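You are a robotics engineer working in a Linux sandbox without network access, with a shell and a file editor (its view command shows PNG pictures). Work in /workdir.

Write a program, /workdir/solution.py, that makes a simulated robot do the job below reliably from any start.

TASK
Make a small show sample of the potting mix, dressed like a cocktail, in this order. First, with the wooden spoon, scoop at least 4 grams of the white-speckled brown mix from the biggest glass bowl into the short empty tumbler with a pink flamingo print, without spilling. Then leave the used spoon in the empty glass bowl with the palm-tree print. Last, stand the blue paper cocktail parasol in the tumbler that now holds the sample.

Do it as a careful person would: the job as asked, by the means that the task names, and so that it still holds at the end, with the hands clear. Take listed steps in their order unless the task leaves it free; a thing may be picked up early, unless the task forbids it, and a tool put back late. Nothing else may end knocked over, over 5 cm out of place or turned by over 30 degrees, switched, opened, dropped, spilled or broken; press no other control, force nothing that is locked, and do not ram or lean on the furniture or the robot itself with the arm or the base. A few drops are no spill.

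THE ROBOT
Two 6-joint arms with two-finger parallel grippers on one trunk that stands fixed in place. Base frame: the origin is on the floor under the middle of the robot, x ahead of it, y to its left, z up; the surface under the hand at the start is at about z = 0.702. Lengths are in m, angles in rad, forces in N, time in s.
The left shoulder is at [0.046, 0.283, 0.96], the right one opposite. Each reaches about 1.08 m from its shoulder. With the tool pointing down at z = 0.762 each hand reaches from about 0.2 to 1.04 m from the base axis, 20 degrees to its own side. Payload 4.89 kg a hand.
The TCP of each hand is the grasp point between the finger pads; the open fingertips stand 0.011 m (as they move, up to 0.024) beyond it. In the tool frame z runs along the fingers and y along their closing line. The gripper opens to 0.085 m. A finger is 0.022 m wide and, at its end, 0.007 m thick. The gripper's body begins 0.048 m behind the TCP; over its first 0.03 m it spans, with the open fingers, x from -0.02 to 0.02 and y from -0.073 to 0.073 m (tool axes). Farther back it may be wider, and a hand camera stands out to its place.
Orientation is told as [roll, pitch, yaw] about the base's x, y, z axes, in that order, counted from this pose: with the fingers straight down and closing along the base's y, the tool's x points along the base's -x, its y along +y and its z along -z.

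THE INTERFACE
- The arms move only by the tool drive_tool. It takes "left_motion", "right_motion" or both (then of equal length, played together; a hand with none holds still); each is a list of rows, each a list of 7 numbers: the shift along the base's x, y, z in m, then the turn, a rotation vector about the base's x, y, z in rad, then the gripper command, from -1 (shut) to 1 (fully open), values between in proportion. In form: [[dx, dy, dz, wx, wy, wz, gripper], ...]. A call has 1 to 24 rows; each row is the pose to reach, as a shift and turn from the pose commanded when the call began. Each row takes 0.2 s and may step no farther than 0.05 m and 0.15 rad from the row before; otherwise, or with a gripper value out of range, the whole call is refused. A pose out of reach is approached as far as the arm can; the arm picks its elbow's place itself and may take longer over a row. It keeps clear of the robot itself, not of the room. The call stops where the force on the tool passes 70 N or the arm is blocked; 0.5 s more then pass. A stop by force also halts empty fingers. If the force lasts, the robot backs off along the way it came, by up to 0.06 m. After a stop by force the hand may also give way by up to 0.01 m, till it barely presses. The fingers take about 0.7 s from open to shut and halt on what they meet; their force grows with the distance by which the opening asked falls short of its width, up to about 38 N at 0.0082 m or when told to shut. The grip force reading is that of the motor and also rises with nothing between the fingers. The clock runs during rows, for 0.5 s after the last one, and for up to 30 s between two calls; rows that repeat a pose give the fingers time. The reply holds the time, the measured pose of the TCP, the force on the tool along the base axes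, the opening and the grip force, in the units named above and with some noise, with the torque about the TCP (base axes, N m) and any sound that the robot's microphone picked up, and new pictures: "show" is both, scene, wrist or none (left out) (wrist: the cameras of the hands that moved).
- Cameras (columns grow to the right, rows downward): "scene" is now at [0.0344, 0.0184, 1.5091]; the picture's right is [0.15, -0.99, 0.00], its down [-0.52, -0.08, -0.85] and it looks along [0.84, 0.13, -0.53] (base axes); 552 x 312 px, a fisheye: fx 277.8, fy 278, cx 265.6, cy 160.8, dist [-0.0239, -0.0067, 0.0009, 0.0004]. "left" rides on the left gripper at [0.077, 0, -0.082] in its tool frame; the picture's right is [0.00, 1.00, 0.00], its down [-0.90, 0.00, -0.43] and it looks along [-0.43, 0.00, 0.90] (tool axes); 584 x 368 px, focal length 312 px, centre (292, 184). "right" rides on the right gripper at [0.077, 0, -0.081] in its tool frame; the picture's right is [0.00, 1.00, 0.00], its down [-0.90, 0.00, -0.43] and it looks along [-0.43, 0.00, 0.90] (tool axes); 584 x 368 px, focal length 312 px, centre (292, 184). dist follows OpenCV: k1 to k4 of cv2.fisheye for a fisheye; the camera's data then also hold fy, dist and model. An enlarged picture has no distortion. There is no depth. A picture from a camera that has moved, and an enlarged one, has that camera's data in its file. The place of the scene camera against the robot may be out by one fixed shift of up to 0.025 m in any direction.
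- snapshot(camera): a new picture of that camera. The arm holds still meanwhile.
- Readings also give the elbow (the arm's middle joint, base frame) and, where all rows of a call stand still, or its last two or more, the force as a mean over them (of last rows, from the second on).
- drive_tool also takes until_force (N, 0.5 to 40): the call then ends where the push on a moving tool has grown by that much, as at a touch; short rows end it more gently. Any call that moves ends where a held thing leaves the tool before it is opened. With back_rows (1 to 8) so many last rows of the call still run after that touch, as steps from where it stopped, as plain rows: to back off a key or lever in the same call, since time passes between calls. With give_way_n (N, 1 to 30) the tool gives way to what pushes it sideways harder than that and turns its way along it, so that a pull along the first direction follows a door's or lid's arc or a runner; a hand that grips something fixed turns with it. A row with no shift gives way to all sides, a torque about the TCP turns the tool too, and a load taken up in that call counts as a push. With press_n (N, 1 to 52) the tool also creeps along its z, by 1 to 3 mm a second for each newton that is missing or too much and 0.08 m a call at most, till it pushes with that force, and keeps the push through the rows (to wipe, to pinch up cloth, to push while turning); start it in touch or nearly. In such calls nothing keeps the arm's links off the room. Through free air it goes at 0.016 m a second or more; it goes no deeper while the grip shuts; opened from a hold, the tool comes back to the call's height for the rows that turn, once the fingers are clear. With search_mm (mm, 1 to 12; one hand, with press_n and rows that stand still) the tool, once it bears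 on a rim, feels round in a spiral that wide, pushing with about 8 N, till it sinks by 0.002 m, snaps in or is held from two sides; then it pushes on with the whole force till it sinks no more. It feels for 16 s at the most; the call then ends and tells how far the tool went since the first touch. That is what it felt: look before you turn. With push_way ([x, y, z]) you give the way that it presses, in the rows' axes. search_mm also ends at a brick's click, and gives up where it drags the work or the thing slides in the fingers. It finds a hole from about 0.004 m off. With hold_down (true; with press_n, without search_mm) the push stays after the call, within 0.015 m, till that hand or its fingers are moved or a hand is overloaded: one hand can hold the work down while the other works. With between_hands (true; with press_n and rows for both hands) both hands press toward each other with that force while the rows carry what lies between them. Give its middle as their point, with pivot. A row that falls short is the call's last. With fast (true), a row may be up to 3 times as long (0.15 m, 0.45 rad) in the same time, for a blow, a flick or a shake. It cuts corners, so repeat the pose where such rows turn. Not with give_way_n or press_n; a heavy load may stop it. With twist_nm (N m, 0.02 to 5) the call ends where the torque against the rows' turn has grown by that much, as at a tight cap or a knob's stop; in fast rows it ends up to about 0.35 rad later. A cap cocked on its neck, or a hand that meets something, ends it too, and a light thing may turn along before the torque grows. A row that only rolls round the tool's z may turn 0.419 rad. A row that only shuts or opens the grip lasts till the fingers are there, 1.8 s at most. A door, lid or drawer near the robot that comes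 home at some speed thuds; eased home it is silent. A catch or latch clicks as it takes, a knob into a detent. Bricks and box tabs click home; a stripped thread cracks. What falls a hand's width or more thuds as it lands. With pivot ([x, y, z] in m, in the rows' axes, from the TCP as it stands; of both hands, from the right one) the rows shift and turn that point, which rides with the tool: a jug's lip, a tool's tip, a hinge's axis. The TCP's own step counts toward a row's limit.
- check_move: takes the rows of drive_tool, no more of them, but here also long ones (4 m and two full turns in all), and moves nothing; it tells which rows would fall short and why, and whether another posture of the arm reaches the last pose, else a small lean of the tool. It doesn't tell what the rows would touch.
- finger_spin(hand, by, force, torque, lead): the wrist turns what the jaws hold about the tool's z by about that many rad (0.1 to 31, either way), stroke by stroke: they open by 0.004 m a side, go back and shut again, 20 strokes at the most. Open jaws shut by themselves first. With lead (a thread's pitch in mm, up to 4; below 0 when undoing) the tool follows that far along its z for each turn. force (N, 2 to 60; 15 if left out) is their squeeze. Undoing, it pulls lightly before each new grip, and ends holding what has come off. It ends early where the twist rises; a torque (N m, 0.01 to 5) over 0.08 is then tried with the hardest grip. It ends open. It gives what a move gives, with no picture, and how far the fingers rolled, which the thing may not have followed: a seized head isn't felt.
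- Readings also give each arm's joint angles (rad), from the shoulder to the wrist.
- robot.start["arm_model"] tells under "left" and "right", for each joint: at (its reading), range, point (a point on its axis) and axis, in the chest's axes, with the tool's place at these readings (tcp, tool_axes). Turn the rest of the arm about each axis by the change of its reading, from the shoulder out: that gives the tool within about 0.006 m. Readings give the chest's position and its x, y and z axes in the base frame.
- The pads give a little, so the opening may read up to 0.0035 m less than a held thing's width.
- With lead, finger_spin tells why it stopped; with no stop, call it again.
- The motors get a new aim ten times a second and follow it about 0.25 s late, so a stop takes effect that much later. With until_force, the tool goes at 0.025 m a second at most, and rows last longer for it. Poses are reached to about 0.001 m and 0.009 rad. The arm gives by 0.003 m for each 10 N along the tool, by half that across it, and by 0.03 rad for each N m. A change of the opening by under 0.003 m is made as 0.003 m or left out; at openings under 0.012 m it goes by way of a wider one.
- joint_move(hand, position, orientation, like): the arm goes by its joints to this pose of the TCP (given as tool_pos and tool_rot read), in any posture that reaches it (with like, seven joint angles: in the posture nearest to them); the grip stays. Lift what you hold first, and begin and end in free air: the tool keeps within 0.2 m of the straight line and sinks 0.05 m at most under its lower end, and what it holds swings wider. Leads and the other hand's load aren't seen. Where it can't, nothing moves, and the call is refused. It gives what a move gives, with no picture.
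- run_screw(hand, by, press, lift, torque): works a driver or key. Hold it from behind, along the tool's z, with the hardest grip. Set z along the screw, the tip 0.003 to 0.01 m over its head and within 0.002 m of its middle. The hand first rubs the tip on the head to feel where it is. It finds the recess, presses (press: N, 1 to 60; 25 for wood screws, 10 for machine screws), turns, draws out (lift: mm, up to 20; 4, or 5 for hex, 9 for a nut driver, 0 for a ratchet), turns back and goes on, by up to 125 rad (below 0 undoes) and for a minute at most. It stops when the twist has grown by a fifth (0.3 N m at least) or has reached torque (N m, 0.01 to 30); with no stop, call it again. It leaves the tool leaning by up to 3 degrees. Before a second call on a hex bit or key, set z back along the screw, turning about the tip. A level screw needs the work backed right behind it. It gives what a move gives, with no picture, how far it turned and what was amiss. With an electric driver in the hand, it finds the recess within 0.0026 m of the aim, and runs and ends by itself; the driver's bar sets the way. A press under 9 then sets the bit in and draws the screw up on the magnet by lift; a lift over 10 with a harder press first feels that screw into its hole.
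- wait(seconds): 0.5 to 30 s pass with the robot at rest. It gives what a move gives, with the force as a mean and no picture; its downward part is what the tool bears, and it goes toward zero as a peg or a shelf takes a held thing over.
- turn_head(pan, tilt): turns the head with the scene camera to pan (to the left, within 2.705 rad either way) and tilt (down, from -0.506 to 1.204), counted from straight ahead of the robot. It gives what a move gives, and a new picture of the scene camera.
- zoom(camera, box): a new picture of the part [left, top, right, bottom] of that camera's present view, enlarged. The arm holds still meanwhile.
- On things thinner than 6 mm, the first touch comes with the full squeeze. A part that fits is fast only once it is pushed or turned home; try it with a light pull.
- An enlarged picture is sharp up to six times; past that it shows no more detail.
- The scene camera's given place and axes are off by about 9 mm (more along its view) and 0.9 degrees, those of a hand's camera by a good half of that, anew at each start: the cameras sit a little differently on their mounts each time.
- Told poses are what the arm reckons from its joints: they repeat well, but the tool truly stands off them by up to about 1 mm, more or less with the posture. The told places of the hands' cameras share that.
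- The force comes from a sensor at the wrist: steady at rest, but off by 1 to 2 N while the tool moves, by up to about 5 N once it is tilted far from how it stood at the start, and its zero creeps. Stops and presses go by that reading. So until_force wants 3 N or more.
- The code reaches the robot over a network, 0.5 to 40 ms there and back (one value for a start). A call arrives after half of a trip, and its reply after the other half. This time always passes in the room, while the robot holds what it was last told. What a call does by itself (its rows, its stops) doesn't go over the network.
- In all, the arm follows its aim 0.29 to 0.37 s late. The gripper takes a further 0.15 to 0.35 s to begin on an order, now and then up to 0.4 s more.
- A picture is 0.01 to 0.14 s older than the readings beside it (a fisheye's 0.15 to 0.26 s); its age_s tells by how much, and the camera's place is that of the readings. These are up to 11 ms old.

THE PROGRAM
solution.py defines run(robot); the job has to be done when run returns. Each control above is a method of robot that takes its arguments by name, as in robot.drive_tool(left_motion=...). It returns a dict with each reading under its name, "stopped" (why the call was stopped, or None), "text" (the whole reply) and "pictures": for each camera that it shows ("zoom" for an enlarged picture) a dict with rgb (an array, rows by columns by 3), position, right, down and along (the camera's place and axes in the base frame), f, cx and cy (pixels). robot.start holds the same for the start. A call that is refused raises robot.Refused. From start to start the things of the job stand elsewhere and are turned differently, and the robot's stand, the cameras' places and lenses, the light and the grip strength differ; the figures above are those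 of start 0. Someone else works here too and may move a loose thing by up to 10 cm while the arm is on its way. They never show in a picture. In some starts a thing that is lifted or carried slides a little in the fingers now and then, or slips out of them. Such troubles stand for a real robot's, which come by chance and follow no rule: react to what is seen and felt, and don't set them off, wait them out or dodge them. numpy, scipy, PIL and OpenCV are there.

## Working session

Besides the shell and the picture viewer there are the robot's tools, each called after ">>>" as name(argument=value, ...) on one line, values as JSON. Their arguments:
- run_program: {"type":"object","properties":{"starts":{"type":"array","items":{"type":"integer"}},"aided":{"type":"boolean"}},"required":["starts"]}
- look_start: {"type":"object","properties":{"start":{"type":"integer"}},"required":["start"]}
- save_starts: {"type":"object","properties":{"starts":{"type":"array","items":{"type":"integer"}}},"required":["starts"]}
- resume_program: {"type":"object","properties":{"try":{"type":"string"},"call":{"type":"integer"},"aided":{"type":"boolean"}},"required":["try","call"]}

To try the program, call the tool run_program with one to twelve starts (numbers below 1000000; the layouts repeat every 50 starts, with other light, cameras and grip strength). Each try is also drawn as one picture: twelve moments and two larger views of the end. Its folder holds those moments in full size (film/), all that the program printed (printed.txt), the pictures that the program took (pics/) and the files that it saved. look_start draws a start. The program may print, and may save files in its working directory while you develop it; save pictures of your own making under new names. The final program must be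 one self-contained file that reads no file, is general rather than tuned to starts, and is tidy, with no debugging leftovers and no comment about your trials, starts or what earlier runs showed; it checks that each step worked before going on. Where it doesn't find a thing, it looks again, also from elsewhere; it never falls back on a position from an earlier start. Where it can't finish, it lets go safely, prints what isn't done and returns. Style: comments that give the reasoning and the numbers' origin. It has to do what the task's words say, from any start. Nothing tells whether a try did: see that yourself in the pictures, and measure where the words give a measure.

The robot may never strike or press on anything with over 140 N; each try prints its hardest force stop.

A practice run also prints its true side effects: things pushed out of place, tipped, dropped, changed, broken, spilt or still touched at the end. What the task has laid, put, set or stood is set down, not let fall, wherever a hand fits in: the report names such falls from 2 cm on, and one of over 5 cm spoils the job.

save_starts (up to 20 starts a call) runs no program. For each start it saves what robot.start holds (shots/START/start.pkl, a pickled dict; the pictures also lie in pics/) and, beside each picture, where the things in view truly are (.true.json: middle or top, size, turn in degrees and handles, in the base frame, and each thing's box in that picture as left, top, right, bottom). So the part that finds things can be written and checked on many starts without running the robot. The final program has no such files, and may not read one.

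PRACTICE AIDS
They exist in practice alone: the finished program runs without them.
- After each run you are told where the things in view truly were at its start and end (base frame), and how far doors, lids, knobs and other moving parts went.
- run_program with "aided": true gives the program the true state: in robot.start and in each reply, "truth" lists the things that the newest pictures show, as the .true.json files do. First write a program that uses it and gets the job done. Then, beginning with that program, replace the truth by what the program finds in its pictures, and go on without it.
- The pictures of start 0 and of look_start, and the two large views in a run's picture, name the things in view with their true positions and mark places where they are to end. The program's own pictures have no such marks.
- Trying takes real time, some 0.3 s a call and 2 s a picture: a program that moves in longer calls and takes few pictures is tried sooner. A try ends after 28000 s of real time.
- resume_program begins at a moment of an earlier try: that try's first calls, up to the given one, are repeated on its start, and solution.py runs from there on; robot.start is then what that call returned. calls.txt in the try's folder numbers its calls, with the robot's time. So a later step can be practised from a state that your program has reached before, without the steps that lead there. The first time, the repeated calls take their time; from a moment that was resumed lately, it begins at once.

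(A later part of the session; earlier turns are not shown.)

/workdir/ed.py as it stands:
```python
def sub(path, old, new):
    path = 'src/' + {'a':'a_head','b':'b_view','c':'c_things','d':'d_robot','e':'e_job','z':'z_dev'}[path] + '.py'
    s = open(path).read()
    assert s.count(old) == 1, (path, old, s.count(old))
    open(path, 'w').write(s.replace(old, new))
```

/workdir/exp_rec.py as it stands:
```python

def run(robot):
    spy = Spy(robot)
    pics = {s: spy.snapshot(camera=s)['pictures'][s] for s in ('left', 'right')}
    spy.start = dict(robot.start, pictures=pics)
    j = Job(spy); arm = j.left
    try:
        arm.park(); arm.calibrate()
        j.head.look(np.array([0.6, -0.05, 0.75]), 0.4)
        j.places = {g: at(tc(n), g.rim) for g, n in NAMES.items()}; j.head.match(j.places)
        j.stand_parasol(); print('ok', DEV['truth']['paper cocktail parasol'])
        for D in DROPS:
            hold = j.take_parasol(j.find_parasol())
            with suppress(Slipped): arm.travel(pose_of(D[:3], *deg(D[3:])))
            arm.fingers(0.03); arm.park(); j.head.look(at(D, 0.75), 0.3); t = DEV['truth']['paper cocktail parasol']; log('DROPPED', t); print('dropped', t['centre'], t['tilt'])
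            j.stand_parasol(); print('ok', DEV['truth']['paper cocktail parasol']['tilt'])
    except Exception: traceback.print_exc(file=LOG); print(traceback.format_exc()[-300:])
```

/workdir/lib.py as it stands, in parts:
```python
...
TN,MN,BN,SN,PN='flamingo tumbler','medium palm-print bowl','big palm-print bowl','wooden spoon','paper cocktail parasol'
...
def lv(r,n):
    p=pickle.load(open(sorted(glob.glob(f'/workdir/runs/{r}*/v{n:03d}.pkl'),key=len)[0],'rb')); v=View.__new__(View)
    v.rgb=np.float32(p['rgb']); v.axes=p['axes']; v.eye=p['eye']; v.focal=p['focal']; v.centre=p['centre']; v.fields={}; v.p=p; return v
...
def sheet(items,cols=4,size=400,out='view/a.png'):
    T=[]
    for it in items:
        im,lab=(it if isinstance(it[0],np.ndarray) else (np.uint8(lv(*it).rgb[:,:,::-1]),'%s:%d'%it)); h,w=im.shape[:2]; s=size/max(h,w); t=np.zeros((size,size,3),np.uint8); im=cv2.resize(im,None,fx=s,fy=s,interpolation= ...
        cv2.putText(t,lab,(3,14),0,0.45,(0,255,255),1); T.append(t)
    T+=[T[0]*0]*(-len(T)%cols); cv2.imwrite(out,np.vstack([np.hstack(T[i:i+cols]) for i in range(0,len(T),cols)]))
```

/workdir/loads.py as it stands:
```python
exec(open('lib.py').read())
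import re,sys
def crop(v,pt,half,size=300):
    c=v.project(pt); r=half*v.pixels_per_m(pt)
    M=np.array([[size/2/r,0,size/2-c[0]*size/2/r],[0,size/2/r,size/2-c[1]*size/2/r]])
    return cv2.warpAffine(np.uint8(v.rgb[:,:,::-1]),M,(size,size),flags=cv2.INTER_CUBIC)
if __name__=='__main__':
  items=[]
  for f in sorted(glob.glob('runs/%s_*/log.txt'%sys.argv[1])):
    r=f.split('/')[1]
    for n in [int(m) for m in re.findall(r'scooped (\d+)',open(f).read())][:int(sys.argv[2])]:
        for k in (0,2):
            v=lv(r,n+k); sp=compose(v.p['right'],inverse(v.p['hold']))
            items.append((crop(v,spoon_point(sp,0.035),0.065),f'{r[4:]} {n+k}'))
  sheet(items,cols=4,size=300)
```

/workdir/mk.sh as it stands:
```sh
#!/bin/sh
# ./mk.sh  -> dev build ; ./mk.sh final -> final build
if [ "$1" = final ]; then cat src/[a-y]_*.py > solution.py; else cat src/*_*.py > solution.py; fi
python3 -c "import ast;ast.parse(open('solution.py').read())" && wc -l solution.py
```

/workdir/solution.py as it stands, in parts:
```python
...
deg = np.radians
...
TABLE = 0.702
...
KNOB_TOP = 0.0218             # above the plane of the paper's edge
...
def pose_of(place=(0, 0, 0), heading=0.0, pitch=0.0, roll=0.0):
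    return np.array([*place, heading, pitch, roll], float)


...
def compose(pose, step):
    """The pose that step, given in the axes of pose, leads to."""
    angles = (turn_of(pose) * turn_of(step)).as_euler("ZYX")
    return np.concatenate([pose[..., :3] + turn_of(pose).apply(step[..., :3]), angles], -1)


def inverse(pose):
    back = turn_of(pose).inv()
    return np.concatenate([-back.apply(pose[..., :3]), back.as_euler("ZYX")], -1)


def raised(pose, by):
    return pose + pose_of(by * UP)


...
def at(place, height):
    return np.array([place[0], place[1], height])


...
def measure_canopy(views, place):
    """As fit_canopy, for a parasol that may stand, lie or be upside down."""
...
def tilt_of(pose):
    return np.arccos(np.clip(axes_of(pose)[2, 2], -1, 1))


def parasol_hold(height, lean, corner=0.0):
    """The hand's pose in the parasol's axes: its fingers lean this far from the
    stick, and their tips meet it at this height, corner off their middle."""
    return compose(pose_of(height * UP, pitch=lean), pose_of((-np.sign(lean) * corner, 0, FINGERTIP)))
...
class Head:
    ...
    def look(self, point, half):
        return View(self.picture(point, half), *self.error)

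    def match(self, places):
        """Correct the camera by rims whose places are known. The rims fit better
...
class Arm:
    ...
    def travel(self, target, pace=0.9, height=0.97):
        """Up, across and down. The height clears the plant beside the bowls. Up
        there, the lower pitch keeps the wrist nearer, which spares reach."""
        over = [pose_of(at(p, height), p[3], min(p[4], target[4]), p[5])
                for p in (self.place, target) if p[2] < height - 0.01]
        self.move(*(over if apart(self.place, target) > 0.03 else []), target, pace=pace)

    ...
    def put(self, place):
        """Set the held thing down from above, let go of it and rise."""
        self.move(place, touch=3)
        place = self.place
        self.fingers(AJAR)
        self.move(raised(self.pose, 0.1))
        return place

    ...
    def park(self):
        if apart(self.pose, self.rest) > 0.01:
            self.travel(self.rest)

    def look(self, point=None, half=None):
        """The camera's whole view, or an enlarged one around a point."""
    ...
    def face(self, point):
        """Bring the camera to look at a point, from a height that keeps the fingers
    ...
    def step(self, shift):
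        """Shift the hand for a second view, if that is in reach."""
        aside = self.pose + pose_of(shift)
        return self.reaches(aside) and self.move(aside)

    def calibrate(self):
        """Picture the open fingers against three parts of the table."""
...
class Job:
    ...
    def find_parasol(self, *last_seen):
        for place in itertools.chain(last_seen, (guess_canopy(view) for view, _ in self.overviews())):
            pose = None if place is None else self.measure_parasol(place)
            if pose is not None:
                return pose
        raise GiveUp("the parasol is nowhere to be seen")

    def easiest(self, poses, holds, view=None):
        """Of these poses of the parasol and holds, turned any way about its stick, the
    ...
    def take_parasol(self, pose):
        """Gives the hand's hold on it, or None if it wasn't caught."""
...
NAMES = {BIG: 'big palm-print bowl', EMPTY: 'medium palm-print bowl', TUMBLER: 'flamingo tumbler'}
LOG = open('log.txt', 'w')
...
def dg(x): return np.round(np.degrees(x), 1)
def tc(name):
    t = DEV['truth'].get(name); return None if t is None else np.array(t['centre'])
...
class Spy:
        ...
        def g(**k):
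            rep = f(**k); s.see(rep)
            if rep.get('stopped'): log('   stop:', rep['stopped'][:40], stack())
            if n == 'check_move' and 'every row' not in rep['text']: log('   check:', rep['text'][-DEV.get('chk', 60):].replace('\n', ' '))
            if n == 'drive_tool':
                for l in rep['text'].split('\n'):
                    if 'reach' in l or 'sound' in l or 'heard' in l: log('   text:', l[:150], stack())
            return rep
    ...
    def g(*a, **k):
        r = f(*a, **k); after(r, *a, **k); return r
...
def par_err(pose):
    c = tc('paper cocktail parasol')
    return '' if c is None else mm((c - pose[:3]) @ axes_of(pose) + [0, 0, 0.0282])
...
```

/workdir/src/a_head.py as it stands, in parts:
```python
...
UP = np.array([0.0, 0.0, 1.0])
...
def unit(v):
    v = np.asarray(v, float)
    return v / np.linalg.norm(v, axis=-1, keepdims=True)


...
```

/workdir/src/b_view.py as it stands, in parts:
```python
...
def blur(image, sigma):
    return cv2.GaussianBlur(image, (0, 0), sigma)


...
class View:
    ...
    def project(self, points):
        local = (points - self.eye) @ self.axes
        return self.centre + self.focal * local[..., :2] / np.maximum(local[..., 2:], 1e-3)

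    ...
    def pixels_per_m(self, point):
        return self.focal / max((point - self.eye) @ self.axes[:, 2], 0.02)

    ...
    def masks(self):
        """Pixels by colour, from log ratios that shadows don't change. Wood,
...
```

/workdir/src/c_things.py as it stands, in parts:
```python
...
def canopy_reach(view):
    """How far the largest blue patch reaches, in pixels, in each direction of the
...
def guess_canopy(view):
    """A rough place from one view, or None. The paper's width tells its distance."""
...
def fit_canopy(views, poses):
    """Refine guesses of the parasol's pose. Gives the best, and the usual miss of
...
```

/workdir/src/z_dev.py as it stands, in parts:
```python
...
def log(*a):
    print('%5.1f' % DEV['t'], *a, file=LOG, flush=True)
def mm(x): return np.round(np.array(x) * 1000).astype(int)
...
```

View /workdir/view/a.png

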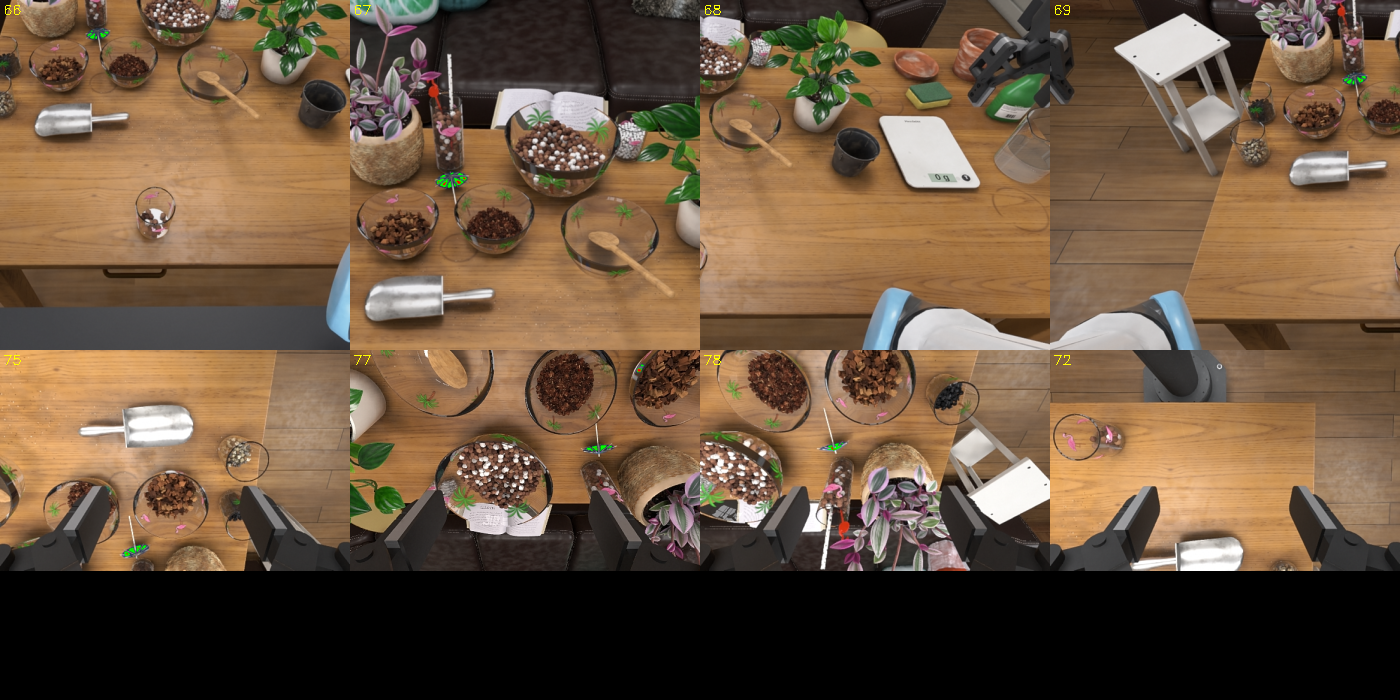

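```bash
cd /workdir && cat > t4.py <<'E'
exec(open('loads.py').read().split("if __name__")[0])
import collections
res=[]
for d in sorted(glob.glob('runs/03[123]_*')):
    r=d.split('/')[1]; fs=sorted(glob.glob(d+'/v*.pkl')); worst=(0,None); par=[]
    for f in fs[::2]:
        n=int(f[-7:-4]); v=lv(r,n)
        R,G,B=np.moveaxis(np.log(blur(v.rgb,0.7)+8.0),-1,0); rg,gb=R-G,G-B
        loose=np.uint8((rg<-0.3)&(gb<-0.2))
        t=v.p['truth'].get(PN); 
        if t is None: continue
        c=np.array(t['centre']); u=v.project(c); rad=0.08*v.pixels_per_m(c)
        yy,xx=np.mgrid[:loose.shape[0],:loose.shape[1]]; near=np.hypot(xx-u[0],yy-u[1])<rad
        fp=(loose*~near).sum()
        if fp>worst[0]: 
            m=(loose*~near)>0; worst=(fp,n,v.p['cam'],np.median(v.rgb[m],0),np.median(rg[m]),np.median(gb[m]))
        m=(loose*near)>0
        if m.sum()>100: par.append(np.r_[np.median(v.rgb[m],0),np.median(rg[m]),np.median(gb[m])])
    print(r,worst,np.median(par,0) if par else None)
E
python3 t4.py
```

```text
031_start0 (0, None) None
032_start0 (np.uint64(42), 33, 'head', array([43.5, 67. , 86. ], dtype=float32), np.float32(-0.36355865), np.float32(-0.21101809)) [ 37.    116.    179.     -1.049  -0.412]
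032_start1 (np.uint64(3), 29, 'head', array([ 0., 11., 22.], dtype=float32), np.float32(-0.34096932), np.float32(-0.22736526)) [ 40.    122.    182.     -0.995  -0.39 ]
032_start12 (np.uint64(191), 49, 'head', array([ 69., 100., 125.], dtype=float32), np.float32(-0.34336042), np.float32(-0.20507336)) [ 41.    123.    190.     -1.008  -0.418]
032_start3 (np.uint64(84), 23, 'head', array([ 71., 103., 128.], dtype=float32), np.float32(-0.3431604), np.float32(-0.20206189)) [ 33.     99.    149.     -0.986  -0.391]
032_start4 (np.uint64(59), 19, 'head', array([ 74., 109., 136.], dtype=float32), np.float32(-0.34816217), np.float32(-0.20255089)) [ 45.5   126.    192.     -0.966  -0.391]
032_start5 (np.uint64(7), 27, 'head', array([35., 61., 79.], dtype=float32), np.float32(-0.34102464), np.float32(-0.24903631)) [ 44.    127.    189.     -0.981  -0.39 ]
032_start6 (np.uint64(195), 23, 'head', array([27., 63., 93.], dtype=float32), np.float32(-0.63478756), np.float32(-0.32174826)) [ 39.5   119.5   173.     -0.958  -0.363]
032_start9 (np.uint64(3847), 15, 'head', array([111., 163., 203.], dtype=float32), np.float32(-0.36756802), np.float32(-0.2067151)) [ 49.    148.    228.     -1.007  -0.411]
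033_start1 (np.uint64(7), 27, 'head', array([ 0., 12., 22.], dtype=float32), np.float32(-0.36094975), np.float32(-0.2265532)) [ 41.    123.    185.     -0.996  -0.39 ]
033_start12 (np.uint64(374), 37, 'head', array([ 75., 108., 136.], dtype=float32), np.float32(-0.34390974), np.float32(-0.20330596)) [ 41.    122.    189.     -1.007  -0.429]
033_start13 (np.uint64(21), 25, 'head', array([25., 43., 59.], dtype=float32), np.float32(-0.33428192), np.float32(-0.2507143)) [ 39.5   119.5   179.5    -0.984  -0.389]
033_start15 (0, None) [ 43.    121.    173.     -0.905  -0.355]
033_start16 (np.uint64(82), 49, 'head', array([ 41. ,  90.5, 130. ], dtype=float32), np.float32(-0.5616199), np.float32(-0.32239175)) [ 44.    122.    178.     -0.916  -0.363]
033_start17 (np.uint64(10228), 15, 'head', array([125., 177., 220.], dtype=float32), np.float32(-0.3276527), np.float32(-0.20430756)) [ 44.    130.    204.     -1.003  -0.44 ]
033_start18 (np.uint64(28), 17, 'right', array([ 30.5,  70. , 104.5], dtype=float32), np.float32(-0.5207144), np.float32(-0.3462913)) [ 41.    120.    185.5    -0.943  -0.404]
033_start19 (np.uint64(25), 25, 'head', array([ 72., 105., 132.], dtype=float32), np.float32(-0.35117912), np.float32(-0.20095205)) [ 37.5   113.    165.     -0.98   -0.371]
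```

```bash
cd /workdir && python3 - <<'E'
from ed import sub
sub('b','''                     blue=(rg < -0.7) & (gb < -0.2),
''','''                     blue=(rg < -0.7) & (gb < -0.2),
                     bluish=(rg < -0.42) & (gb < -0.22),  # the arms' caps reach -0.37
''')
sub('c','def canopy_reach(view):','def canopy_reach(view, colour="blue"):')
sub('c','blue = np.uint8(view.masks["blue"])','blue = np.uint8(view.masks[colour])')
sub('c','cv2.contourArea(edge) < 100','cv2.contourArea(edge) < 40')
sub('c','''    """A rough place from one view, or None. The paper's width tells its distance."""
    reach = canopy_reach(view)''','''    """A rough place from one view, or None. The paper's width tells its distance.
    From afar, its pale ribs thin its colour."""
    reach = canopy_reach(view, "bluish")''')
E
cat > t4.py <<'E'
exec(open('loads.py').read().split("if __name__")[0])
for n in range(65,79):
    v=lv('039',n); g=guess_canopy(v); print(n,v.p['cam'],None if g is None else mm(g), v.masks['bluish'].sum())
for d in sorted(glob.glob('runs/03[23]_*')):
    r=d.split('/')[1]; fs=sorted(glob.glob(d+'/v*.pkl')); out=[]
    for f in fs:
        n=int(f[-7:-4]); v=lv(r,n)
        t=v.p['truth'].get(PN); g=guess_canopy(v)
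        if t is None or g is None: continue
        if 'overviews' in v.p['stack'] or 'parasol' in v.p['stack']: out.append((n,v.p['cam'][0],int(np.linalg.norm(g-t['centre'])*1000)))
    print(r,out)
E
python3 t4.py
```

```text
65 head [862.5 129.7 722. ] 241.0
66 head None 66.0
67 head [862.3 129.8 722. ] 249.0
68 head None 0.0
69 head [858.1 129.3 722. ] 82.0
70 right None 0.0
71 right None 0.0
72 left None 0.0
73 right None 118.0
74 right [864.7  99.4 722. ] 188.0
75 left [856.6 105.3 722. ] 140.0
76 right None 5.0
77 right None 136.0
78 left [859.7 109.9 722. ] 88.0
032_start0 [(2, 'h', 95), (7, 'h', 131), (39, 'h', 131), (40, 'l', 30), (41, 'l', 66), (42, 'l', 36), (43, 'l', 34), (44, 'l', 32), (45, 'h', 39), (46, 'h', 39), (47, 'l', 26), (48, 'l', 68), (49, 'h', 75)]
032_start1 [(2, 'h', 96), (7, 'h', 123), (48, 'h', 123), (49, 'l', 32), (50, 'l', 60), (51, 'l', 35), (52, 'l', 32), (53, 'l', 30), (54, 'h', 32), (55, 'h', 33), (56, 'l', 28), (57, 'l', 59), (58, 'h', 54)]
032_start12 [(2, 'h', 119), (7, 'h', 135)]
032_start3 [(2, 'h', 112), (7, 'h', 112), (39, 'h', 107), (40, 'l', 31), (41, 'l', 61), (42, 'l', 35), (43, 'l', 33), (44, 'l', 31), (45, 'h', 31), (46, 'h', 56), (47, 'l', 26), (48, 'l', 64), (49, 'h', 154)]
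032_start4 [(2, 'h', 120), (7, 'h', 136), (39, 'h', 134), (40, 'l', 30), (41, 'l', 67), (42, 'l', 34), (43, 'l', 32), (44, 'l', 30), (45, 'h', 30), (46, 'h', 32), (47, 'l', 27), (48, 'l', 69), (49, 'h', 62), (50, 'l', 31), (51, 'l', 26), (52, 'l', 71), (53, 'l', 31), (54, 'l', 29), (55, 'l', 28), (56, 'h', 28), (57, 'h', 31), (58, 'l', 30), (59, 'l', 57), (60, 'h', 41)]
032_start5 [(2, 'h', 124), (7, 'h', 136), (45, 'h', 136), (46, 'l', 30), (47, 'l', 62), (48, 'l', 35), (49, 'l', 33), (50, 'l', 32), (51, 'h', 33), (52, 'h', 36), (53, 'l', 26), (54, 'l', 60), (55, 'h', 60)]
032_start6 [(2, 'h', 165), (7, 'h', 154), (40, 'h', 154), (41, 'l', 31), (42, 'l', 63), (43, 'l', 35), (44, 'l', 33), (45, 'l', 32), (46, 'h', 32), (47, 'h', 37), (48, 'l', 28), (49, 'l', 62), (50, 'h', 29)]
032_start9 [(2, 'h', 150), (7, 'h', 146), (21, 'h', 146), (53, 'h', 146), (54, 'l', 33), (55, 'l', 66), (56, 'l', 36), (57, 'l', 33), (58, 'l', 31), (59, 'h', 32), (60, 'h', 35), (61, 'l', 29), (62, 'l', 63), (63, 'h', 57)]
033_start1 [(2, 'h', 91), (7, 'h', 120), (57, 'h', 119), (58, 'l', 31), (59, 'l', 61), (60, 'l', 35), (61, 'l', 32), (62, 'l', 30), (63, 'h', 31), (64, 'h', 35), (65, 'l', 28), (66, 'l', 61), (67, 'h', 53)]
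033_start12 [(2, 'h', 116), (7, 'h', 135), (42, 'h', 138), (43, 'l', 31), (44, 'l', 65), (45, 'l', 35), (46, 'l', 32), (47, 'l', 31), (48, 'h', 28), (49, 'h', 34), (50, 'l', 25), (51, 'l', 63), (52, 'h', 51)]
033_start13 [(2, 'h', 110), (7, 'h', 113)]
033_start15 [(2, 'h', 94), (6, 'h', 105), (9, 'h', 105), (44, 'h', 109), (45, 'l', 30), (46, 'l', 66), (47, 'l', 35), (48, 'l', 33), (49, 'l', 32), (50, 'h', 31), (51, 'h', 26), (52, 'l', 24), (53, 'l', 65), (54, 'h', 94)]
033_start16 [(2, 'h', 81), (7, 'h', 113), (17, 'h', 113), (67, 'h', 113), (68, 'l', 31), (69, 'l', 66), (70, 'l', 35), (71, 'l', 33), (72, 'l', 31), (73, 'h', 35), (74, 'h', 38), (75, 'l', 25), (76, 'l', 64), (77, 'h', 52)]
033_start17 [(2, 'h', 101), (7, 'h', 125), (57, 'h', 121), (58, 'l', 31), (59, 'l', 68), (60, 'l', 35), (61, 'l', 33), (62, 'l', 31), (63, 'h', 28), (64, 'h', 31), (65, 'l', 25), (66, 'l', 65), (67, 'h', 50)]
033_start18 [(2, 'h', 109), (7, 'h', 142), (42, 'h', 141), (43, 'l', 31), (44, 'l', 62), (45, 'l', 35), (46, 'l', 33), (47, 'l', 31), (49, 'h', 65), (50, 'h', 55), (51, 'l', 32), (53, 'l', 23), (56, 'h', 65), (57, 'l', 23), (62, 'r', 13), (63, 'l', 27), (67, 'r', 32), (68, 'l', 24), (70, 'l', 82), (71, 'l', 16)]
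033_start19 [(2, 'h', 98), (7, 'h', 124), (42, 'h', 121), (43, 'l', 31), (44, 'l', 59), (45, 'l', 35), (46, 'l', 33), (47, 'l', 30), (48, 'h', 37), (49, 'h', 34), (50, 'l', 25), (51, 'l', 59), (52, 'h', 107)]
```

```bash
cd /workdir && python3 - <<'E'
from ed import sub
sub('e','''# The fingertips take the top 0.0085 of the parasol's knob, and stay off its paper:
# straight on if it stands, and with their corners if it lies. Where the knob is
# out of reach,''','''# The fingertips take the top 0.0085 of the parasol's knob, and stay off its paper:
# straight on if it stands, and with their rounded corners if it lies. Where the knob is
# out of reach,''')
sub('e',"LYING_HOLDS = [parasol_hold(KNOB_TOP - 0.0085, lean, 0.011)","LYING_HOLDS = [parasol_hold(KNOB_TOP - 0.0105, lean, 0.011)")
E
grep -n "thud\|drive_tool" runs/039_start18/calls.txt | awk '$2>446 && $2<456'; ./mk.sh; cat exp_rec.py >> solution.py; echo "DROPS=[[0.62,0.04,0.97,0,0,10],[0.57,0.12,0.97,0,0,0],[0.45,0.0,0.97,0,0,0],[0.70,0.05,0.97,0,10,10]]" >> solution.py
```

```text
381:381 446.7 s drive_tool
382:382 448.5 s drive_tool
383:383 453.1 s drive_tool
390:390 455.6 s drive_tool
1408 solution.py
```

>>> resume_program(try="039_start18", call=383, aided=true)

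```text
start 18: the program ran to its end; ended at 794 s after 291 calls; force stops 0; side effects: none; picture: runs/040_start18/film.png
truly, at the start (base frame, m): wooden spoon middle [0.545, -0.165, 0.71], turned 88.0 degrees; big palm-print bowl middle [0.9, -0.106, 0.758], turned -90.0 degrees; flamingo tumbler middle [0.331, -0.028, 0.745], turned 107.0 degrees; medium palm-print bowl middle [0.675, -0.175, 0.742], turned -85.0 degrees; paper cocktail parasol middle [0.921, 0.119, 0.83], turned -85.0 degrees; flour scoop middle [0.565, 0.13, 0.723], turned -86.0 degrees; small flamingo bowl middle [0.71, 0.195, 0.738], turned -35.0 degrees; small nursery pot middle [0.595, -0.42, 0.744], turned -90.0 degrees; plain glass tumbler middle [0.615, 0.325, 0.745], turned -20.0 degrees; potted climbing plant middle [0.79, -0.37, 0.815], turned -90.0 degrees; small palm-print bowl middle [0.725, 0.025, 0.738], turned -70.0 degrees; palm-print tumbler middle [0.74, 0.335, 0.745], turned 0.0 degrees
truly, at the end (base frame, m): wooden spoon middle [0.602, -0.196, 0.788], turned 14.0 degrees; big palm-print bowl middle [0.9, -0.106, 0.758], turned -90.0 degrees; flamingo tumbler middle [0.331, -0.028, 0.745], turned 107.0 degrees; medium palm-print bowl middle [0.675, -0.175, 0.742], turned -85.0 degrees; paper cocktail parasol middle [0.537, 0.112, 0.733], turned -55.0 degrees; small nursery pot middle [0.595, -0.42, 0.744], turned -90.0 degrees
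truly, parts that move: left table drawer slides from 0 (shut) to 300 (open) mm: 0 at the start, 0 to 0 on the way, 0 at the end
ok {'name': 'paper cocktail parasol', 'centre': [0.308, -0.04, 0.76], 'size': [0.067, 0.067, 0.1], 'yaw': -69.0, 'tilt': 10, 'foot_top_z': [0.705, 0.816]}
dropped [0.613, 0.012, 0.72] 70
ok 13
dropped [0.537, 0.112, 0.733] 75
~~~~~~^^
  File "solution.py", line 1289, in stand_parasol
    pose, settings = self.find_parasol(), 0
                     ~~~~~~~~~~~~~~~~~^^
  File "solution.py", line 1187, in find_parasol
    raise GiveUp("the parasol is nowhere to be seen")
<run_path>.GiveUp: the parasol is nowhere to be seen
```

```bash
cd /workdir && cat runs/040*/log.txt | grep -v 'canopy .* 1 \[' | grep -v track | cut -c1-150 | head -120
```

```text
459.9 mount left [0 5 0] 0.2
459.9 head True [-19   3  27] ('big bowl', [900, -106], array([0, 0])) ('empty bowl', [675, -175], array([0, 0])) ('tumbler', [331, -28], array([0, 0]
466.4   canopy 5 2 [515  13 711] 34.3 148 miss 0.2 [ 6 -1 65]
466.4   canopy 5 2 [515  13 711] 145.8 148 miss 0.2 [ 6  1 -9]
466.4   easiest 5 (array([ 12,  -3, -63]), array([-97.2, -23.2,  27.4]))
477.2   canopy 8 2 [516  13 715] 147.8 148 miss 0.2 [ 3 -1 -6]
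478.3   canopy 9 3 [516  13 715] 147.9 148 miss 0.2 [ 3 -2 -7]
483.7 parasol taken True 0.004 [ 3 -1 -7]
483.7    check: ol turned by [0.122, -0.122, 0.209] rad about the base axes)
483.7    check: 1.292 rad; another posture of the arm reaches the last pose)
483.7    check: l turned by [-0.035, -0.175, 0.192] rad about the base axes)
483.7    check: 1.082 rad; another posture of the arm reaches the last pose)
483.7    check: l turned by [-0.175, 0.052, -0.192] rad about the base axes)
483.7    check: ool turned by [0.157, 0.052, 0.192] rad about the base axes)
483.7    check: 0.052 rad; another posture of the arm reaches the last pose)
483.7    check:  tool turned by [0.157, 0.0, 0.209] rad about the base axes)
483.7   easiest 1 (array([-11,   6, -63]), array([-18.1,  44.7,  43.5]))
498.9    * MOVED paper cocktail parasol [  2  -8 -12] tilt 70 stand_parasol>lay_parasol
506.1   canopy 12 2 [423  64 723] 71.9 70 miss 0.2 [-6  1  0]
506.1   easiest 2 (array([-9,  0, 36]), array([-25.9, -25.8, -13.4]))
512.0   canopy 15 2 [425  63 728] 71.9 70 miss 0.2 [0 0 1]
513.1   canopy 16 3 [425  63 728] 71.8 70 miss 0.2 [0 1 1]
518.3 parasol taken True 0.0029 [-1  1 -4]
518.3   easiest 1 (array([ 5,  8, 36]), array([60., 45.,  0.]))
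532.7    stop: stopped in row 2 (left hand): the force  stand_parasol>set_parasol
536.0 parasol set -150.0 [-1  1 -2]
541.9   canopy 20 2 [303 -44 785] 10.8 10 miss 0.2 [1 2 3]
553.2   canopy 25 2 [303 -45 784] 14.6 10 miss 0.3 [2 1 3]
553.2   easiest 1 (array([ 0,  0, 37]), array([ -1.4, -13.2,   6.3]))
557.5   canopy 27 2 [305 -42 789] 9.3 10 miss 0.2 [ 0  2 -1]
558.6   canopy 28 3 [305 -42 789] 8.4 10 miss 0.4 [ 0  1 -1]
564.0 parasol taken True 0.0036 [ 0  1 -1]
570.0    * MOVED paper cocktail parasol [  -6  -39 -185] tilt 70 
570.0    text: heard: thud 
574.5 DROPPED {'name': 'paper cocktail parasol', 'centre': [0.613, 0.012, 0.72], 'size': [0.067, 0.067, 0.1], 'yaw': -51.0, 'tilt': 70, 'foot_top_z': 
580.3   canopy 33 2 [609 -18 723] 109.6 70 miss 0.2 [-2  7 58]
580.3   canopy 33 2 [609 -18 723] 70.4 70 miss 0.2 [-2 -7 -1]
580.3   easiest 2 (array([-2, -9, 36]), array([-89.2,  23.8,  16.3]))
590.3   canopy 36 2 [608 -16 727] 71.2 70 miss 0.1 [-1 -2 -1]
591.4   canopy 37 3 [608 -16 727] 70.8 70 miss 0.2 [-1 -3 -1]
594.9    * MOVED paper cocktail parasol [-4  8  0] tilt 70 stand_parasol>take_parasol
598.7 parasol taken False 0.02 
608.3   canopy 39 2 [607 -11 724] 109.1 70 miss 0.2 [-7  2 59]
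608.3   canopy 39 2 [607 -11 723] 70.5 70 miss 0.2 [-8 -2 -2]
608.3   easiest 2 (array([-9, -2, 36]), array([-84.9,  23.4,  18.3]))
618.0   canopy 42 2 [606  -9 727] 71.0 70 miss 0.1 [-3 -1 -2]
619.1   canopy 43 3 [606  -9 727] 71.0 70 miss 0.2 [-3 -1 -2]
622.4    * MOVED paper cocktail parasol [-8  5  0] tilt 70 stand_parasol>take_parasol
626.1 parasol taken False 0.02 
635.6   canopy 45 2 [600  -6 723] 109.0 70 miss 0.2 [ 0 -8 59]
635.6   canopy 45 2 [600  -6 723] 71.0 70 miss 0.2 [ 0  8 -2]
635.6   easiest 2 (array([ 2,  9, 36]), array([-92.6,  25.8,   6. ]))
645.6   canopy 48 2 [598  -4 727] 71.0 70 miss 0.1 [ 0  3 -2]
646.7   canopy 49 3 [599  -4 726] 70.7 70 miss 0.2 [ 0  4 -1]
651.9 parasol taken True 0.0032 [ 2  4 -2]
651.9   easiest 1 (array([-2,  9, 36]), array([-75., -45.,  -0.]))
664.6    stop: stopped in row 2 (left hand): the force  stand_parasol>set_parasol
667.9 parasol set -150.0 [-1  5 -2]
677.9   canopy 53 2 [302 -40 784] 14.4 13 miss 0.1 [2 0 4]
689.2   canopy 58 2 [302 -41 783] 164.6 13 miss 0.2 [-3  0 52]
689.2   canopy 58 2 [302 -41 783] 15.4 13 miss 0.2 [-3  0  4]
689.2   easiest 1 (array([ 0,  0, 37]), array([ -1.4, -14.3,   5.7]))
693.6   canopy 60 2 [303 -39 789] 12.4 13 miss 0.2 [ 0 -1 -1]
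694.7   canopy 61 3 [304 -38 787] 13.4 13 miss 0.2 [ 0 -2  1]
700.1 parasol taken True 0.0032 [ 0 -2 -5]
703.6    stop: stopped in row 16 (left hand): the held  
703.6    text: heard: thud 
708.9 DROPPED {'name': 'paper cocktail parasol', 'centre': [0.537, 0.112, 0.733], 'size': [0.067, 0.067, 0.1], 'yaw': -55.0, 'tilt': 75, 'foot_top_z':
713.7   canopy 66 2 [555 137 727] 74.9 75 miss 1.1 [-14  -3   0]
717.0   canopy 68 2 [554 137 724] 76.0 75 miss 1.8 [-15   4   1]
726.4   canopy 72 2 [555 137 728] 75.4 75 miss 1.1 [-13  -2   0]
761.3   canopy 79 2 [555 136 723] 76.5 75 miss 1.6 [-17   6   1]
771.6   canopy 82 2 [556 137 719] 76.2 75 miss 1.8 [-20   7   1]
Traceback (most recent call last):
  File "solution.py", line 1424, in run
    j.stand_parasol(); print('ok', DEV['truth']['paper cocktail parasol']['tilt'])
    ~~~~~~~~~~~~~~~^^
  File "solution.py", line 1289, in stand_parasol
    pose, settings = self.find_parasol(), 0
                     ~~~~~~~~~~~~~~~~~^^
  File "solution.py", line 1187, in find_parasol
    raise GiveUp("the parasol is nowhere to be seen")
<run_path>.GiveUp: the parasol is nowhere to be seen
```

```bash
cd /workdir && python3 - <<'E'
exec(open('loads.py').read().split("if __name__")[0])
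sheet([('040',n) for n in (32,33,35,36,37,43,49,65,66,67,68,72)],cols=4,size=300)
E
```

```text
(no output)
```

View /workdir/view/a.png

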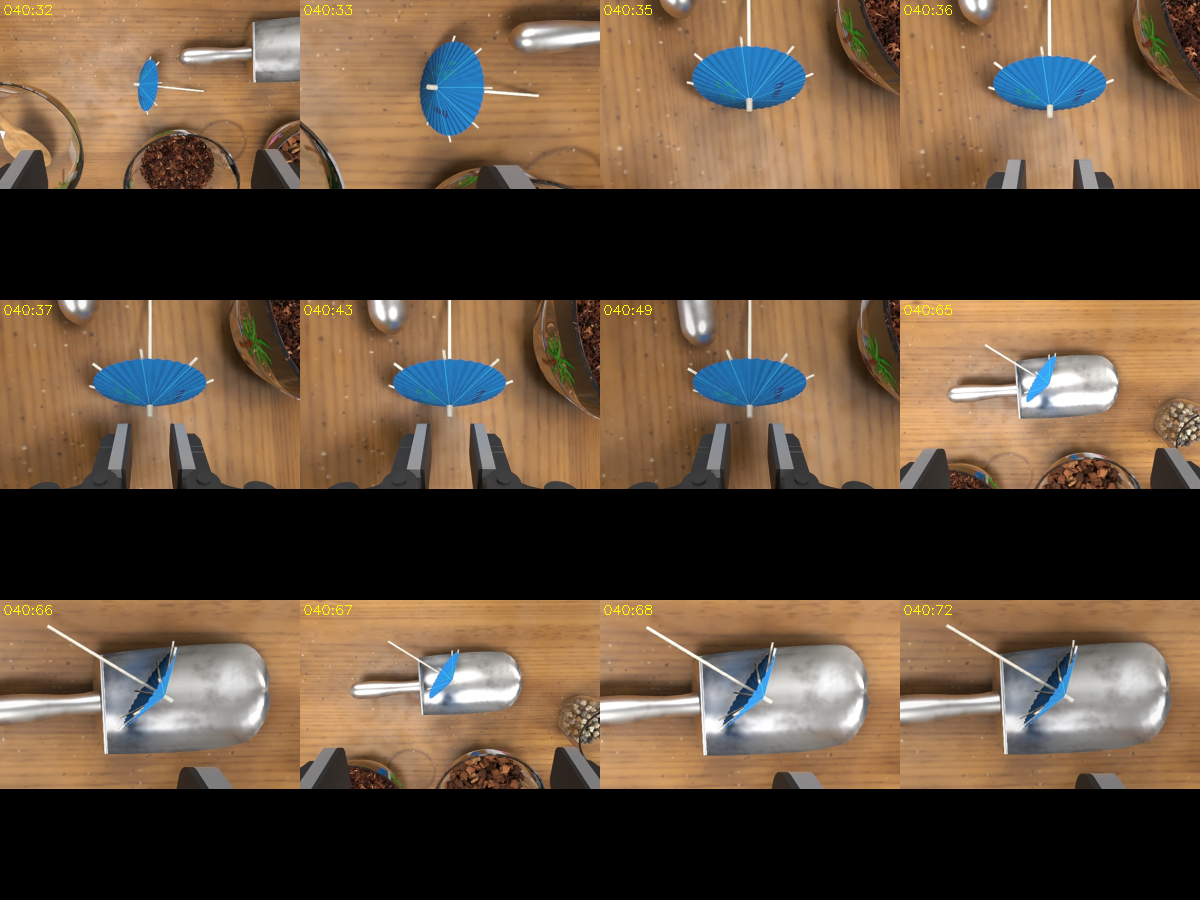

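```bash
cd /workdir && python3 - <<'E'
from ed import sub
sub('e','''        """Its pose from two close views, or None if it isn't there."""
        arm = self.left
        if not arm.face(place):
            return None
        first = arm.look(place, 0.12)
        place = guess_canopy(first)
        if place is None or not arm.step((-0.03, -0.12, 0)):
            return None
        pose, miss = measure_canopy([first, arm.look(place, 0.065)], place)
        return pose if miss < 0.001 else None
''','''        """Its pose from two close views, or None if it isn't there. Where the paper
        shows edge-on or shaded, the fit fails, and further sides are tried."""
        arm = self.left
        if not arm.face(place):
            return None
        views = [arm.look(place, 0.12)]
        place = guess_canopy(views[0])
        for shift in [] if place is None else [(-0.03, -0.12, 0), (0, 0.24, 0), (0.1, -0.12, 0)]:
            if arm.step(shift):
                view = arm.look(place, 0.065)
                pose, miss = min((measure_canopy([other, view], place) for other in views), key=lambda fit: fit[1])
                if miss < 0.001:
                    return pose
                views.append(view)
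        return None
''')
E
cat > exp_lie.py <<'E'

def run(robot):
    global LYING_HOLDS
    spy = Spy(robot)
    pics = {s: spy.snapshot(camera=s)['pictures'][s] for s in ('left', 'right')}
    spy.start = dict(robot.start, pictures=pics)
    j = Job(spy); arm = j.left
    try:
        arm.park(); arm.calibrate()
        j.head.look(np.array([0.6, -0.05, 0.75]), 0.4)
        j.places = {g: at(tc(n), g.rim) for g, n in NAMES.items()}; j.head.match(j.places)
        pose = j.find_parasol()
        for k, d in enumerate(DEPTHS):
            LYING_HOLDS = [parasol_hold(KNOB_TOP - d, lean, 0.011) for lean in deg([-45, 45])]
            log('DEPTH', d); t0 = tilt_of(pose); hold = None
            with suppress(Slipped):
                hold = j.take_parasol(pose)
                if hold is not None:
                    pair = j.easiest([pose_of((0.47, 0.03, TABLE + 0.036), deg(h), deg(74)) for h in [(-90, -30, 30, 150, 90, -150)[k % 6]]], [hold]) or j.easiest([pose_of((0.47, 0.03, TABLE + 0.036), deg(h), deg(74)) for h in range(0, 360, 45)], [hold])
                    arm.travel(raised(compose(*pair), 0.05)); log('CARRIED', par_err(compose(arm.pose, inverse(pair[1])))); arm.put(compose(*pair)); pose = pair[0]
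            log('RESULT', d, dg(t0), hold is not None)
            pose = j.find_parasol(pose[:3])
    except Exception: traceback.print_exc(file=LOG); print(traceback.format_exc()[-300:])
E
./mk.sh; cat exp_lie.py >> solution.py; echo "DEPTHS=[0.0065]*7+[0.005]*6+[0.008]*6" >> solution.py
```

```text
1413 solution.py
```

>>> resume_program(try="033_start18", call=160, aided=true)

```text
start 18: the program ran to its end; ended at 615 s after 404 calls; force stops 0; side effects: none; picture: runs/041_start18/film.png
truly, at the start (base frame, m): wooden spoon middle [0.545, -0.165, 0.71], turned 88.0 degrees; big palm-print bowl middle [0.9, -0.106, 0.758], turned -90.0 degrees; flamingo tumbler middle [0.331, -0.028, 0.745], turned 107.0 degrees; medium palm-print bowl middle [0.675, -0.175, 0.742], turned -85.0 degrees; paper cocktail parasol middle [0.921, 0.119, 0.83], turned -85.0 degrees; flour scoop middle [0.565, 0.13, 0.723], turned -86.0 degrees; small flamingo bowl middle [0.71, 0.195, 0.738], turned -35.0 degrees; small nursery pot middle [0.595, -0.42, 0.744], turned -90.0 degrees; plain glass tumbler middle [0.615, 0.325, 0.745], turned -20.0 degrees; potted climbing plant middle [0.79, -0.37, 0.815], turned -90.0 degrees; small palm-print bowl middle [0.725, 0.025, 0.738], turned -70.0 degrees; palm-print tumbler middle [0.74, 0.335, 0.745], turned 0.0 degrees
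truly, at the end (base frame, m): wooden spoon middle [0.602, -0.196, 0.788], turned 14.0 degrees; big palm-print bowl middle [0.9, -0.106, 0.758], turned -90.0 degrees; flamingo tumbler middle [0.331, -0.028, 0.745], turned 107.0 degrees; medium palm-print bowl middle [0.675, -0.175, 0.742], turned -85.0 degrees; paper cocktail parasol middle [0.432, 0.055, 0.72], turned 52.0 degrees; flour scoop middle [0.565, 0.13, 0.723], turned -86.0 degrees; small palm-print bowl middle [0.725, 0.025, 0.738], turned -70.0 degrees; left table drawer middle [0.455, 0.007, 0.597], slid to 0.0 (shut 0.0, open 0.3); small nursery pot middle [0.595, -0.42, 0.744], turned -90.0 degrees
truly, parts that move: left table drawer slides from 0 (shut) to 300 (open) mm: 0 at the start, 0 to 0 on the way, 0 at the end
```

```bash
cd /workdir && cat runs/041*/log.txt | grep -E 'canopy [0-9]+ 3|RESULT|CARRIED|taken|take_parasol|Error|GiveUp|stop:' | cut -c1-110 | head -120
```

```text
248.2   canopy 9 3 [514  49 715] 147.8 148 miss 0.2 [ 0  3 -6]
253.3 parasol taken True 0.004 [ 0  4 -7]
269.2 CARRIED [-9 -2 -9]
275.3 RESULT 0.0065 146.6 True
288.3   canopy 15 3 [490  40 727] 68.6 70 miss 0.3 [-3  1  3]
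291.9    * MOVED paper cocktail parasol [4 1 1] tilt 70 take_parasol
293.7 parasol taken True 0.0032 [-5  2  0]
302.2 CARRIED [-5  2  0]
308.1 RESULT 0.0065 70.3 True
323.4   canopy 21 3 [468  27 726] 109.9 70 miss 0.1 [-5 -1 60]
330.6 parasol taken False 0.02 
330.6 RESULT 0.0065 109.4 False
341.4   canopy 27 3 [466  27 726] 71.0 70 miss 0.2 [-4  1 -2]
344.9    * MOVED paper cocktail parasol [-10  10   0] tilt 70 take_parasol
348.5 parasol taken False 0.02 
348.5 RESULT 0.0065 71.2 False
358.2   canopy 33 3 [460  41 726] 110.1 70 miss 0.3 [-6  1 60]
365.4 parasol taken False 0.02 
365.4 RESULT 0.0065 109.4 False
375.9   canopy 39 3 [460  40 726] 109.9 70 miss 0.3 [-4  4 60]
383.0 parasol taken False 0.02 
383.0 RESULT 0.0065 109.4 False
393.4   canopy 45 3 [460  40 726] 109.9 70 miss 0.2 [-5  0 60]
400.6 parasol taken False 0.02 
400.6 RESULT 0.0065 109.6 False
411.1   canopy 51 3 [459  40 726] 109.7 70 miss 0.1 [-4  3 60]
418.0 parasol taken False 0.02 
418.0 RESULT 0.005 109.3 False
428.1   canopy 57 3 [460  40 725] 110.0 70 miss 0.2 [-5  3 60]
435.3 parasol taken False 0.02 
435.3 RESULT 0.005 109.5 False
445.7   canopy 63 3 [459  40 726] 110.0 70 miss 0.3 [-5 -1 60]
452.8 parasol taken False 0.02 
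452.8 RESULT 0.005 109.2 False
463.1   canopy 69 3 [460  40 726] 110.1 70 miss 0.2 [-4  3 60]
470.4 parasol taken False 0.02 
470.4 RESULT 0.005 109.5 False
480.8   canopy 75 3 [460  40 725] 110.0 70 miss 0.3 [-5  3 60]
488.0 parasol taken False 0.02 
488.0 RESULT 0.005 109.3 False
498.4   canopy 81 3 [459  40 726] 109.7 70 miss 0.2 [-4  3 59]
505.6 parasol taken False 0.02 
505.6 RESULT 0.005 109.3 False
515.8   canopy 87 3 [459  40 725] 110.0 70 miss 0.2 [-6 -1 60]
523.0 parasol taken False 0.02 
523.0 RESULT 0.008 109.6 False
533.2   canopy 93 3 [459  40 726] 110.2 70 miss 0.2 [-5 -1 60]
540.4 parasol taken False 0.02 
540.4 RESULT 0.008 109.4 False
550.9   canopy 99 3 [459  40 726] 110.0 70 miss 0.3 [-4  3 60]
557.9 parasol taken False 0.02 
557.9 RESULT 0.008 109.2 False
568.2   canopy 105 3 [459  40 726] 109.9 70 miss 0.2 [-4  3 60]
575.2 parasol taken False 0.02 
575.2 RESULT 0.008 109.1 False
585.5   canopy 111 3 [459  40 726] 109.7 70 miss 0.2 [-4  3 60]
592.9 parasol taken False 0.02 
592.9 RESULT 0.008 109.3 False
603.2   canopy 117 3 [459  40 726] 109.8 70 miss 0.2 [-5 -1 60]
610.4 parasol taken False 0.02 
610.4 RESULT 0.008 109.6 False
```

```bash
cd /workdir && cat > t5.py <<'E'
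exec(open('loads.py').read().split("if __name__")[0])
import pickle
# gather canopy fits with truth
cases=[]
for d in sorted(glob.glob('runs/03[2-9]_*')+glob.glob('runs/04*')):
    r=d.split('/')[1]
    if not glob.glob(d+'/log.txt'): continue
    seen=set()
    for m in re.finditer(r'canopy (\d+) (\d) ',open(d+'/log.txt').read()):
        n,k=int(m[1]),int(m[2])
        if k==1 or n in seen: continue
        seen.add(n); v=lv(r,n); t=v.p['truth'].get(PN)
        if t is None: continue
        if 'take_parasol' in v.p['stack'] and k==3: cases.append(('near',r,[n-2,n-1,n],t))
        elif 'take_parasol' not in v.p['stack']: cases.append(('far',r,[n-1,n],t))
pickle.dump(cases,open('view/cases.pkl','wb')); print(len(cases), sum(c[0]=='near' for c in cases))
E
python3 t5.py
cat > t6.py <<'E'
exec(open('loads.py').read().split("if __name__")[0])
cases=pickle.load(open('view/cases.pkl','rb'))
def perr(pose,t): return np.array(t['centre'])-compose(pose,pose_of(-0.0282*UP))[:3]
def bestflip(vs,t):
    g=guess_canopy(vs[0])
    if g is None: return None,9
    pose,miss=measure_canopy(vs,g)
    if miss<1 and np.linalg.norm(perr(pose,t))>0.03: pose,miss=fit_canopy(vs,[compose(pose,pose_of(roll=np.pi))])
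    return pose,miss
def evaluate(kind,sel):
    out={}
    for k,r,ns,t in [c for c in cases if c[0]==kind][sel]:
        vs=[lv(r,n) for n in ns]; pose,miss=bestflip(vs,t)
        if miss>0.001: print('miss',r,ns,miss); continue
        e=perr(pose,t); ray=unit(pose[:3]-vs[-1].eye)
        cls='stand' if t['tilt']<45 else 'lie' if t['tilt']<100 else 'up'
        out.setdefault(cls,[]).append([1000*e@ray,1000*np.linalg.norm(e-ray*(e@ray)),np.degrees(tilt_of(pose))-t['tilt'],miss*1000])
    for c,E in out.items(): E=np.array(E); print(kind,c,len(E),'mean',E.mean(0).round(1),'sd',E.std(0).round(1),'max',np.abs(E).max(0).round(1))
if __name__=='__main__':
    evaluate('near',slice(None)); evaluate('far',slice(None,None,2))
E
time python3 t6.py
```

```text
86 37
near up 6 mean [-6.1  3.3 -0.2  0.2] sd [1.1 0.7 0.3 0. ] max [8.6 4.2 0.5 0.2]
near lie 26 mean [-3.1  3.4  0.6  0.2] sd [1.3 1.5 0.6 0.1] max [4.6 4.9 1.8 0.3]
near stand 5 mean [-0.9  1.6 -0.2  0.2] sd [0.8 0.3 0.7 0.1] max [1.9 2.1 1.6 0.3]
miss 040_start18 [65, 66] 0.0011185503371840375
miss 040_start18 [71, 72] 0.0011365699319132415
miss 040_start18 [81, 82] 0.0017883331110467343
far up 2 mean [-9.1  4.9 -2.3  0.2] sd [0.3 0.1 0.2 0. ] max [9.3 5.  2.5 0.2]
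far stand 6 mean [-2.5  2.6  2.1  0.2] sd [0.5 0.5 1.3 0. ] max [3.4 3.1 4.6 0.3]
far lie 14 mean [-5.6  5.2  1.1  0.2] sd [0.8 1.3 0.4 0. ] max [7.  6.7 1.9 0.2]
real	0m15.784s
user	0m15.762s
sys	0m0.219s
```

```bash
cd /workdir && grep -h canopy runs/033_start1/log.txt | head -5; python3 - <<'E'
exec(open('loads.py').read().split("if __name__")[0])
cases=pickle.load(open('view/cases.pkl','rb'))
for d in sorted(glob.glob('runs/03[23]_*')):
    r=d.split('/')[1]; fs=sorted(glob.glob(d+'/v*.pkl')); S=[]
    for f in fs[30:]:
        v=lv(r,int(f[-7:-4])); S.append((int(f[-7:-4]),v.p['stack'],v.p['cam'],v.p['truth'].get(PN)))
    for i in range(2,len(S)):
        if all('take_parasol' in s[1] and 'close_in' in s[1] and s[2]=='left' for s in S[i-2:i+1]): cases.append(('near',r,[s[0] for s in S[i-2:i+1]],S[i][3]))
    if r=='033_start1': print([(s[0],s[1][-40:],s[2]) for s in S[-12:]])
pickle.dump(cases,open('view/cases.pkl','wb')); print(len(cases))
E
```

```text
300.2   canopy 59 [911 167 854] [-27.6   4.8] miss 0.2 [-2 -1  2]
300.2   canopy 59 [911 167 854] [-27.6   4.8] miss 0.2 [-2 -1  2]
300.2   canopy 59 [911 167 854] [-27.6   4.8] miss 0.2 [-2 -1  2]
300.2   canopy 59 [911 167 854] [-27.6   4.8] miss 0.2 [-2 -1  2]
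300.2   canopy 59 [911 167 854] [-27.6   4.8] miss 0.2 [-2 -1  2]
[(56, 'stand_parasol>find_parasol>overviews', 'head'), (57, 'stand_parasol>find_parasol>overviews', 'head'), (58, 'and_parasol>find_parasol>measure_parasol', 'left'), (59, 'and_parasol>find_parasol>measure_parasol', 'left'), (60, 'stand_parasol>take_parasol>close_in', 'left'), (61, 'stand_parasol>take_parasol>close_in', 'left'), (62, 'stand_parasol>take_parasol>close_in', 'left'), (63, 'arasol>set_parasol>close_in>glass_stands', 'head'), (64, 'arasol>set_parasol>close_in>glass_stands', 'head'), (65, 'and_parasol>find_parasol>measure_parasol', 'left'), (66, 'and_parasol>find_parasol>measure_parasol', 'left'), (67, 'stand_parasol>in_tumbler>glass_stands', 'head')]
101
```

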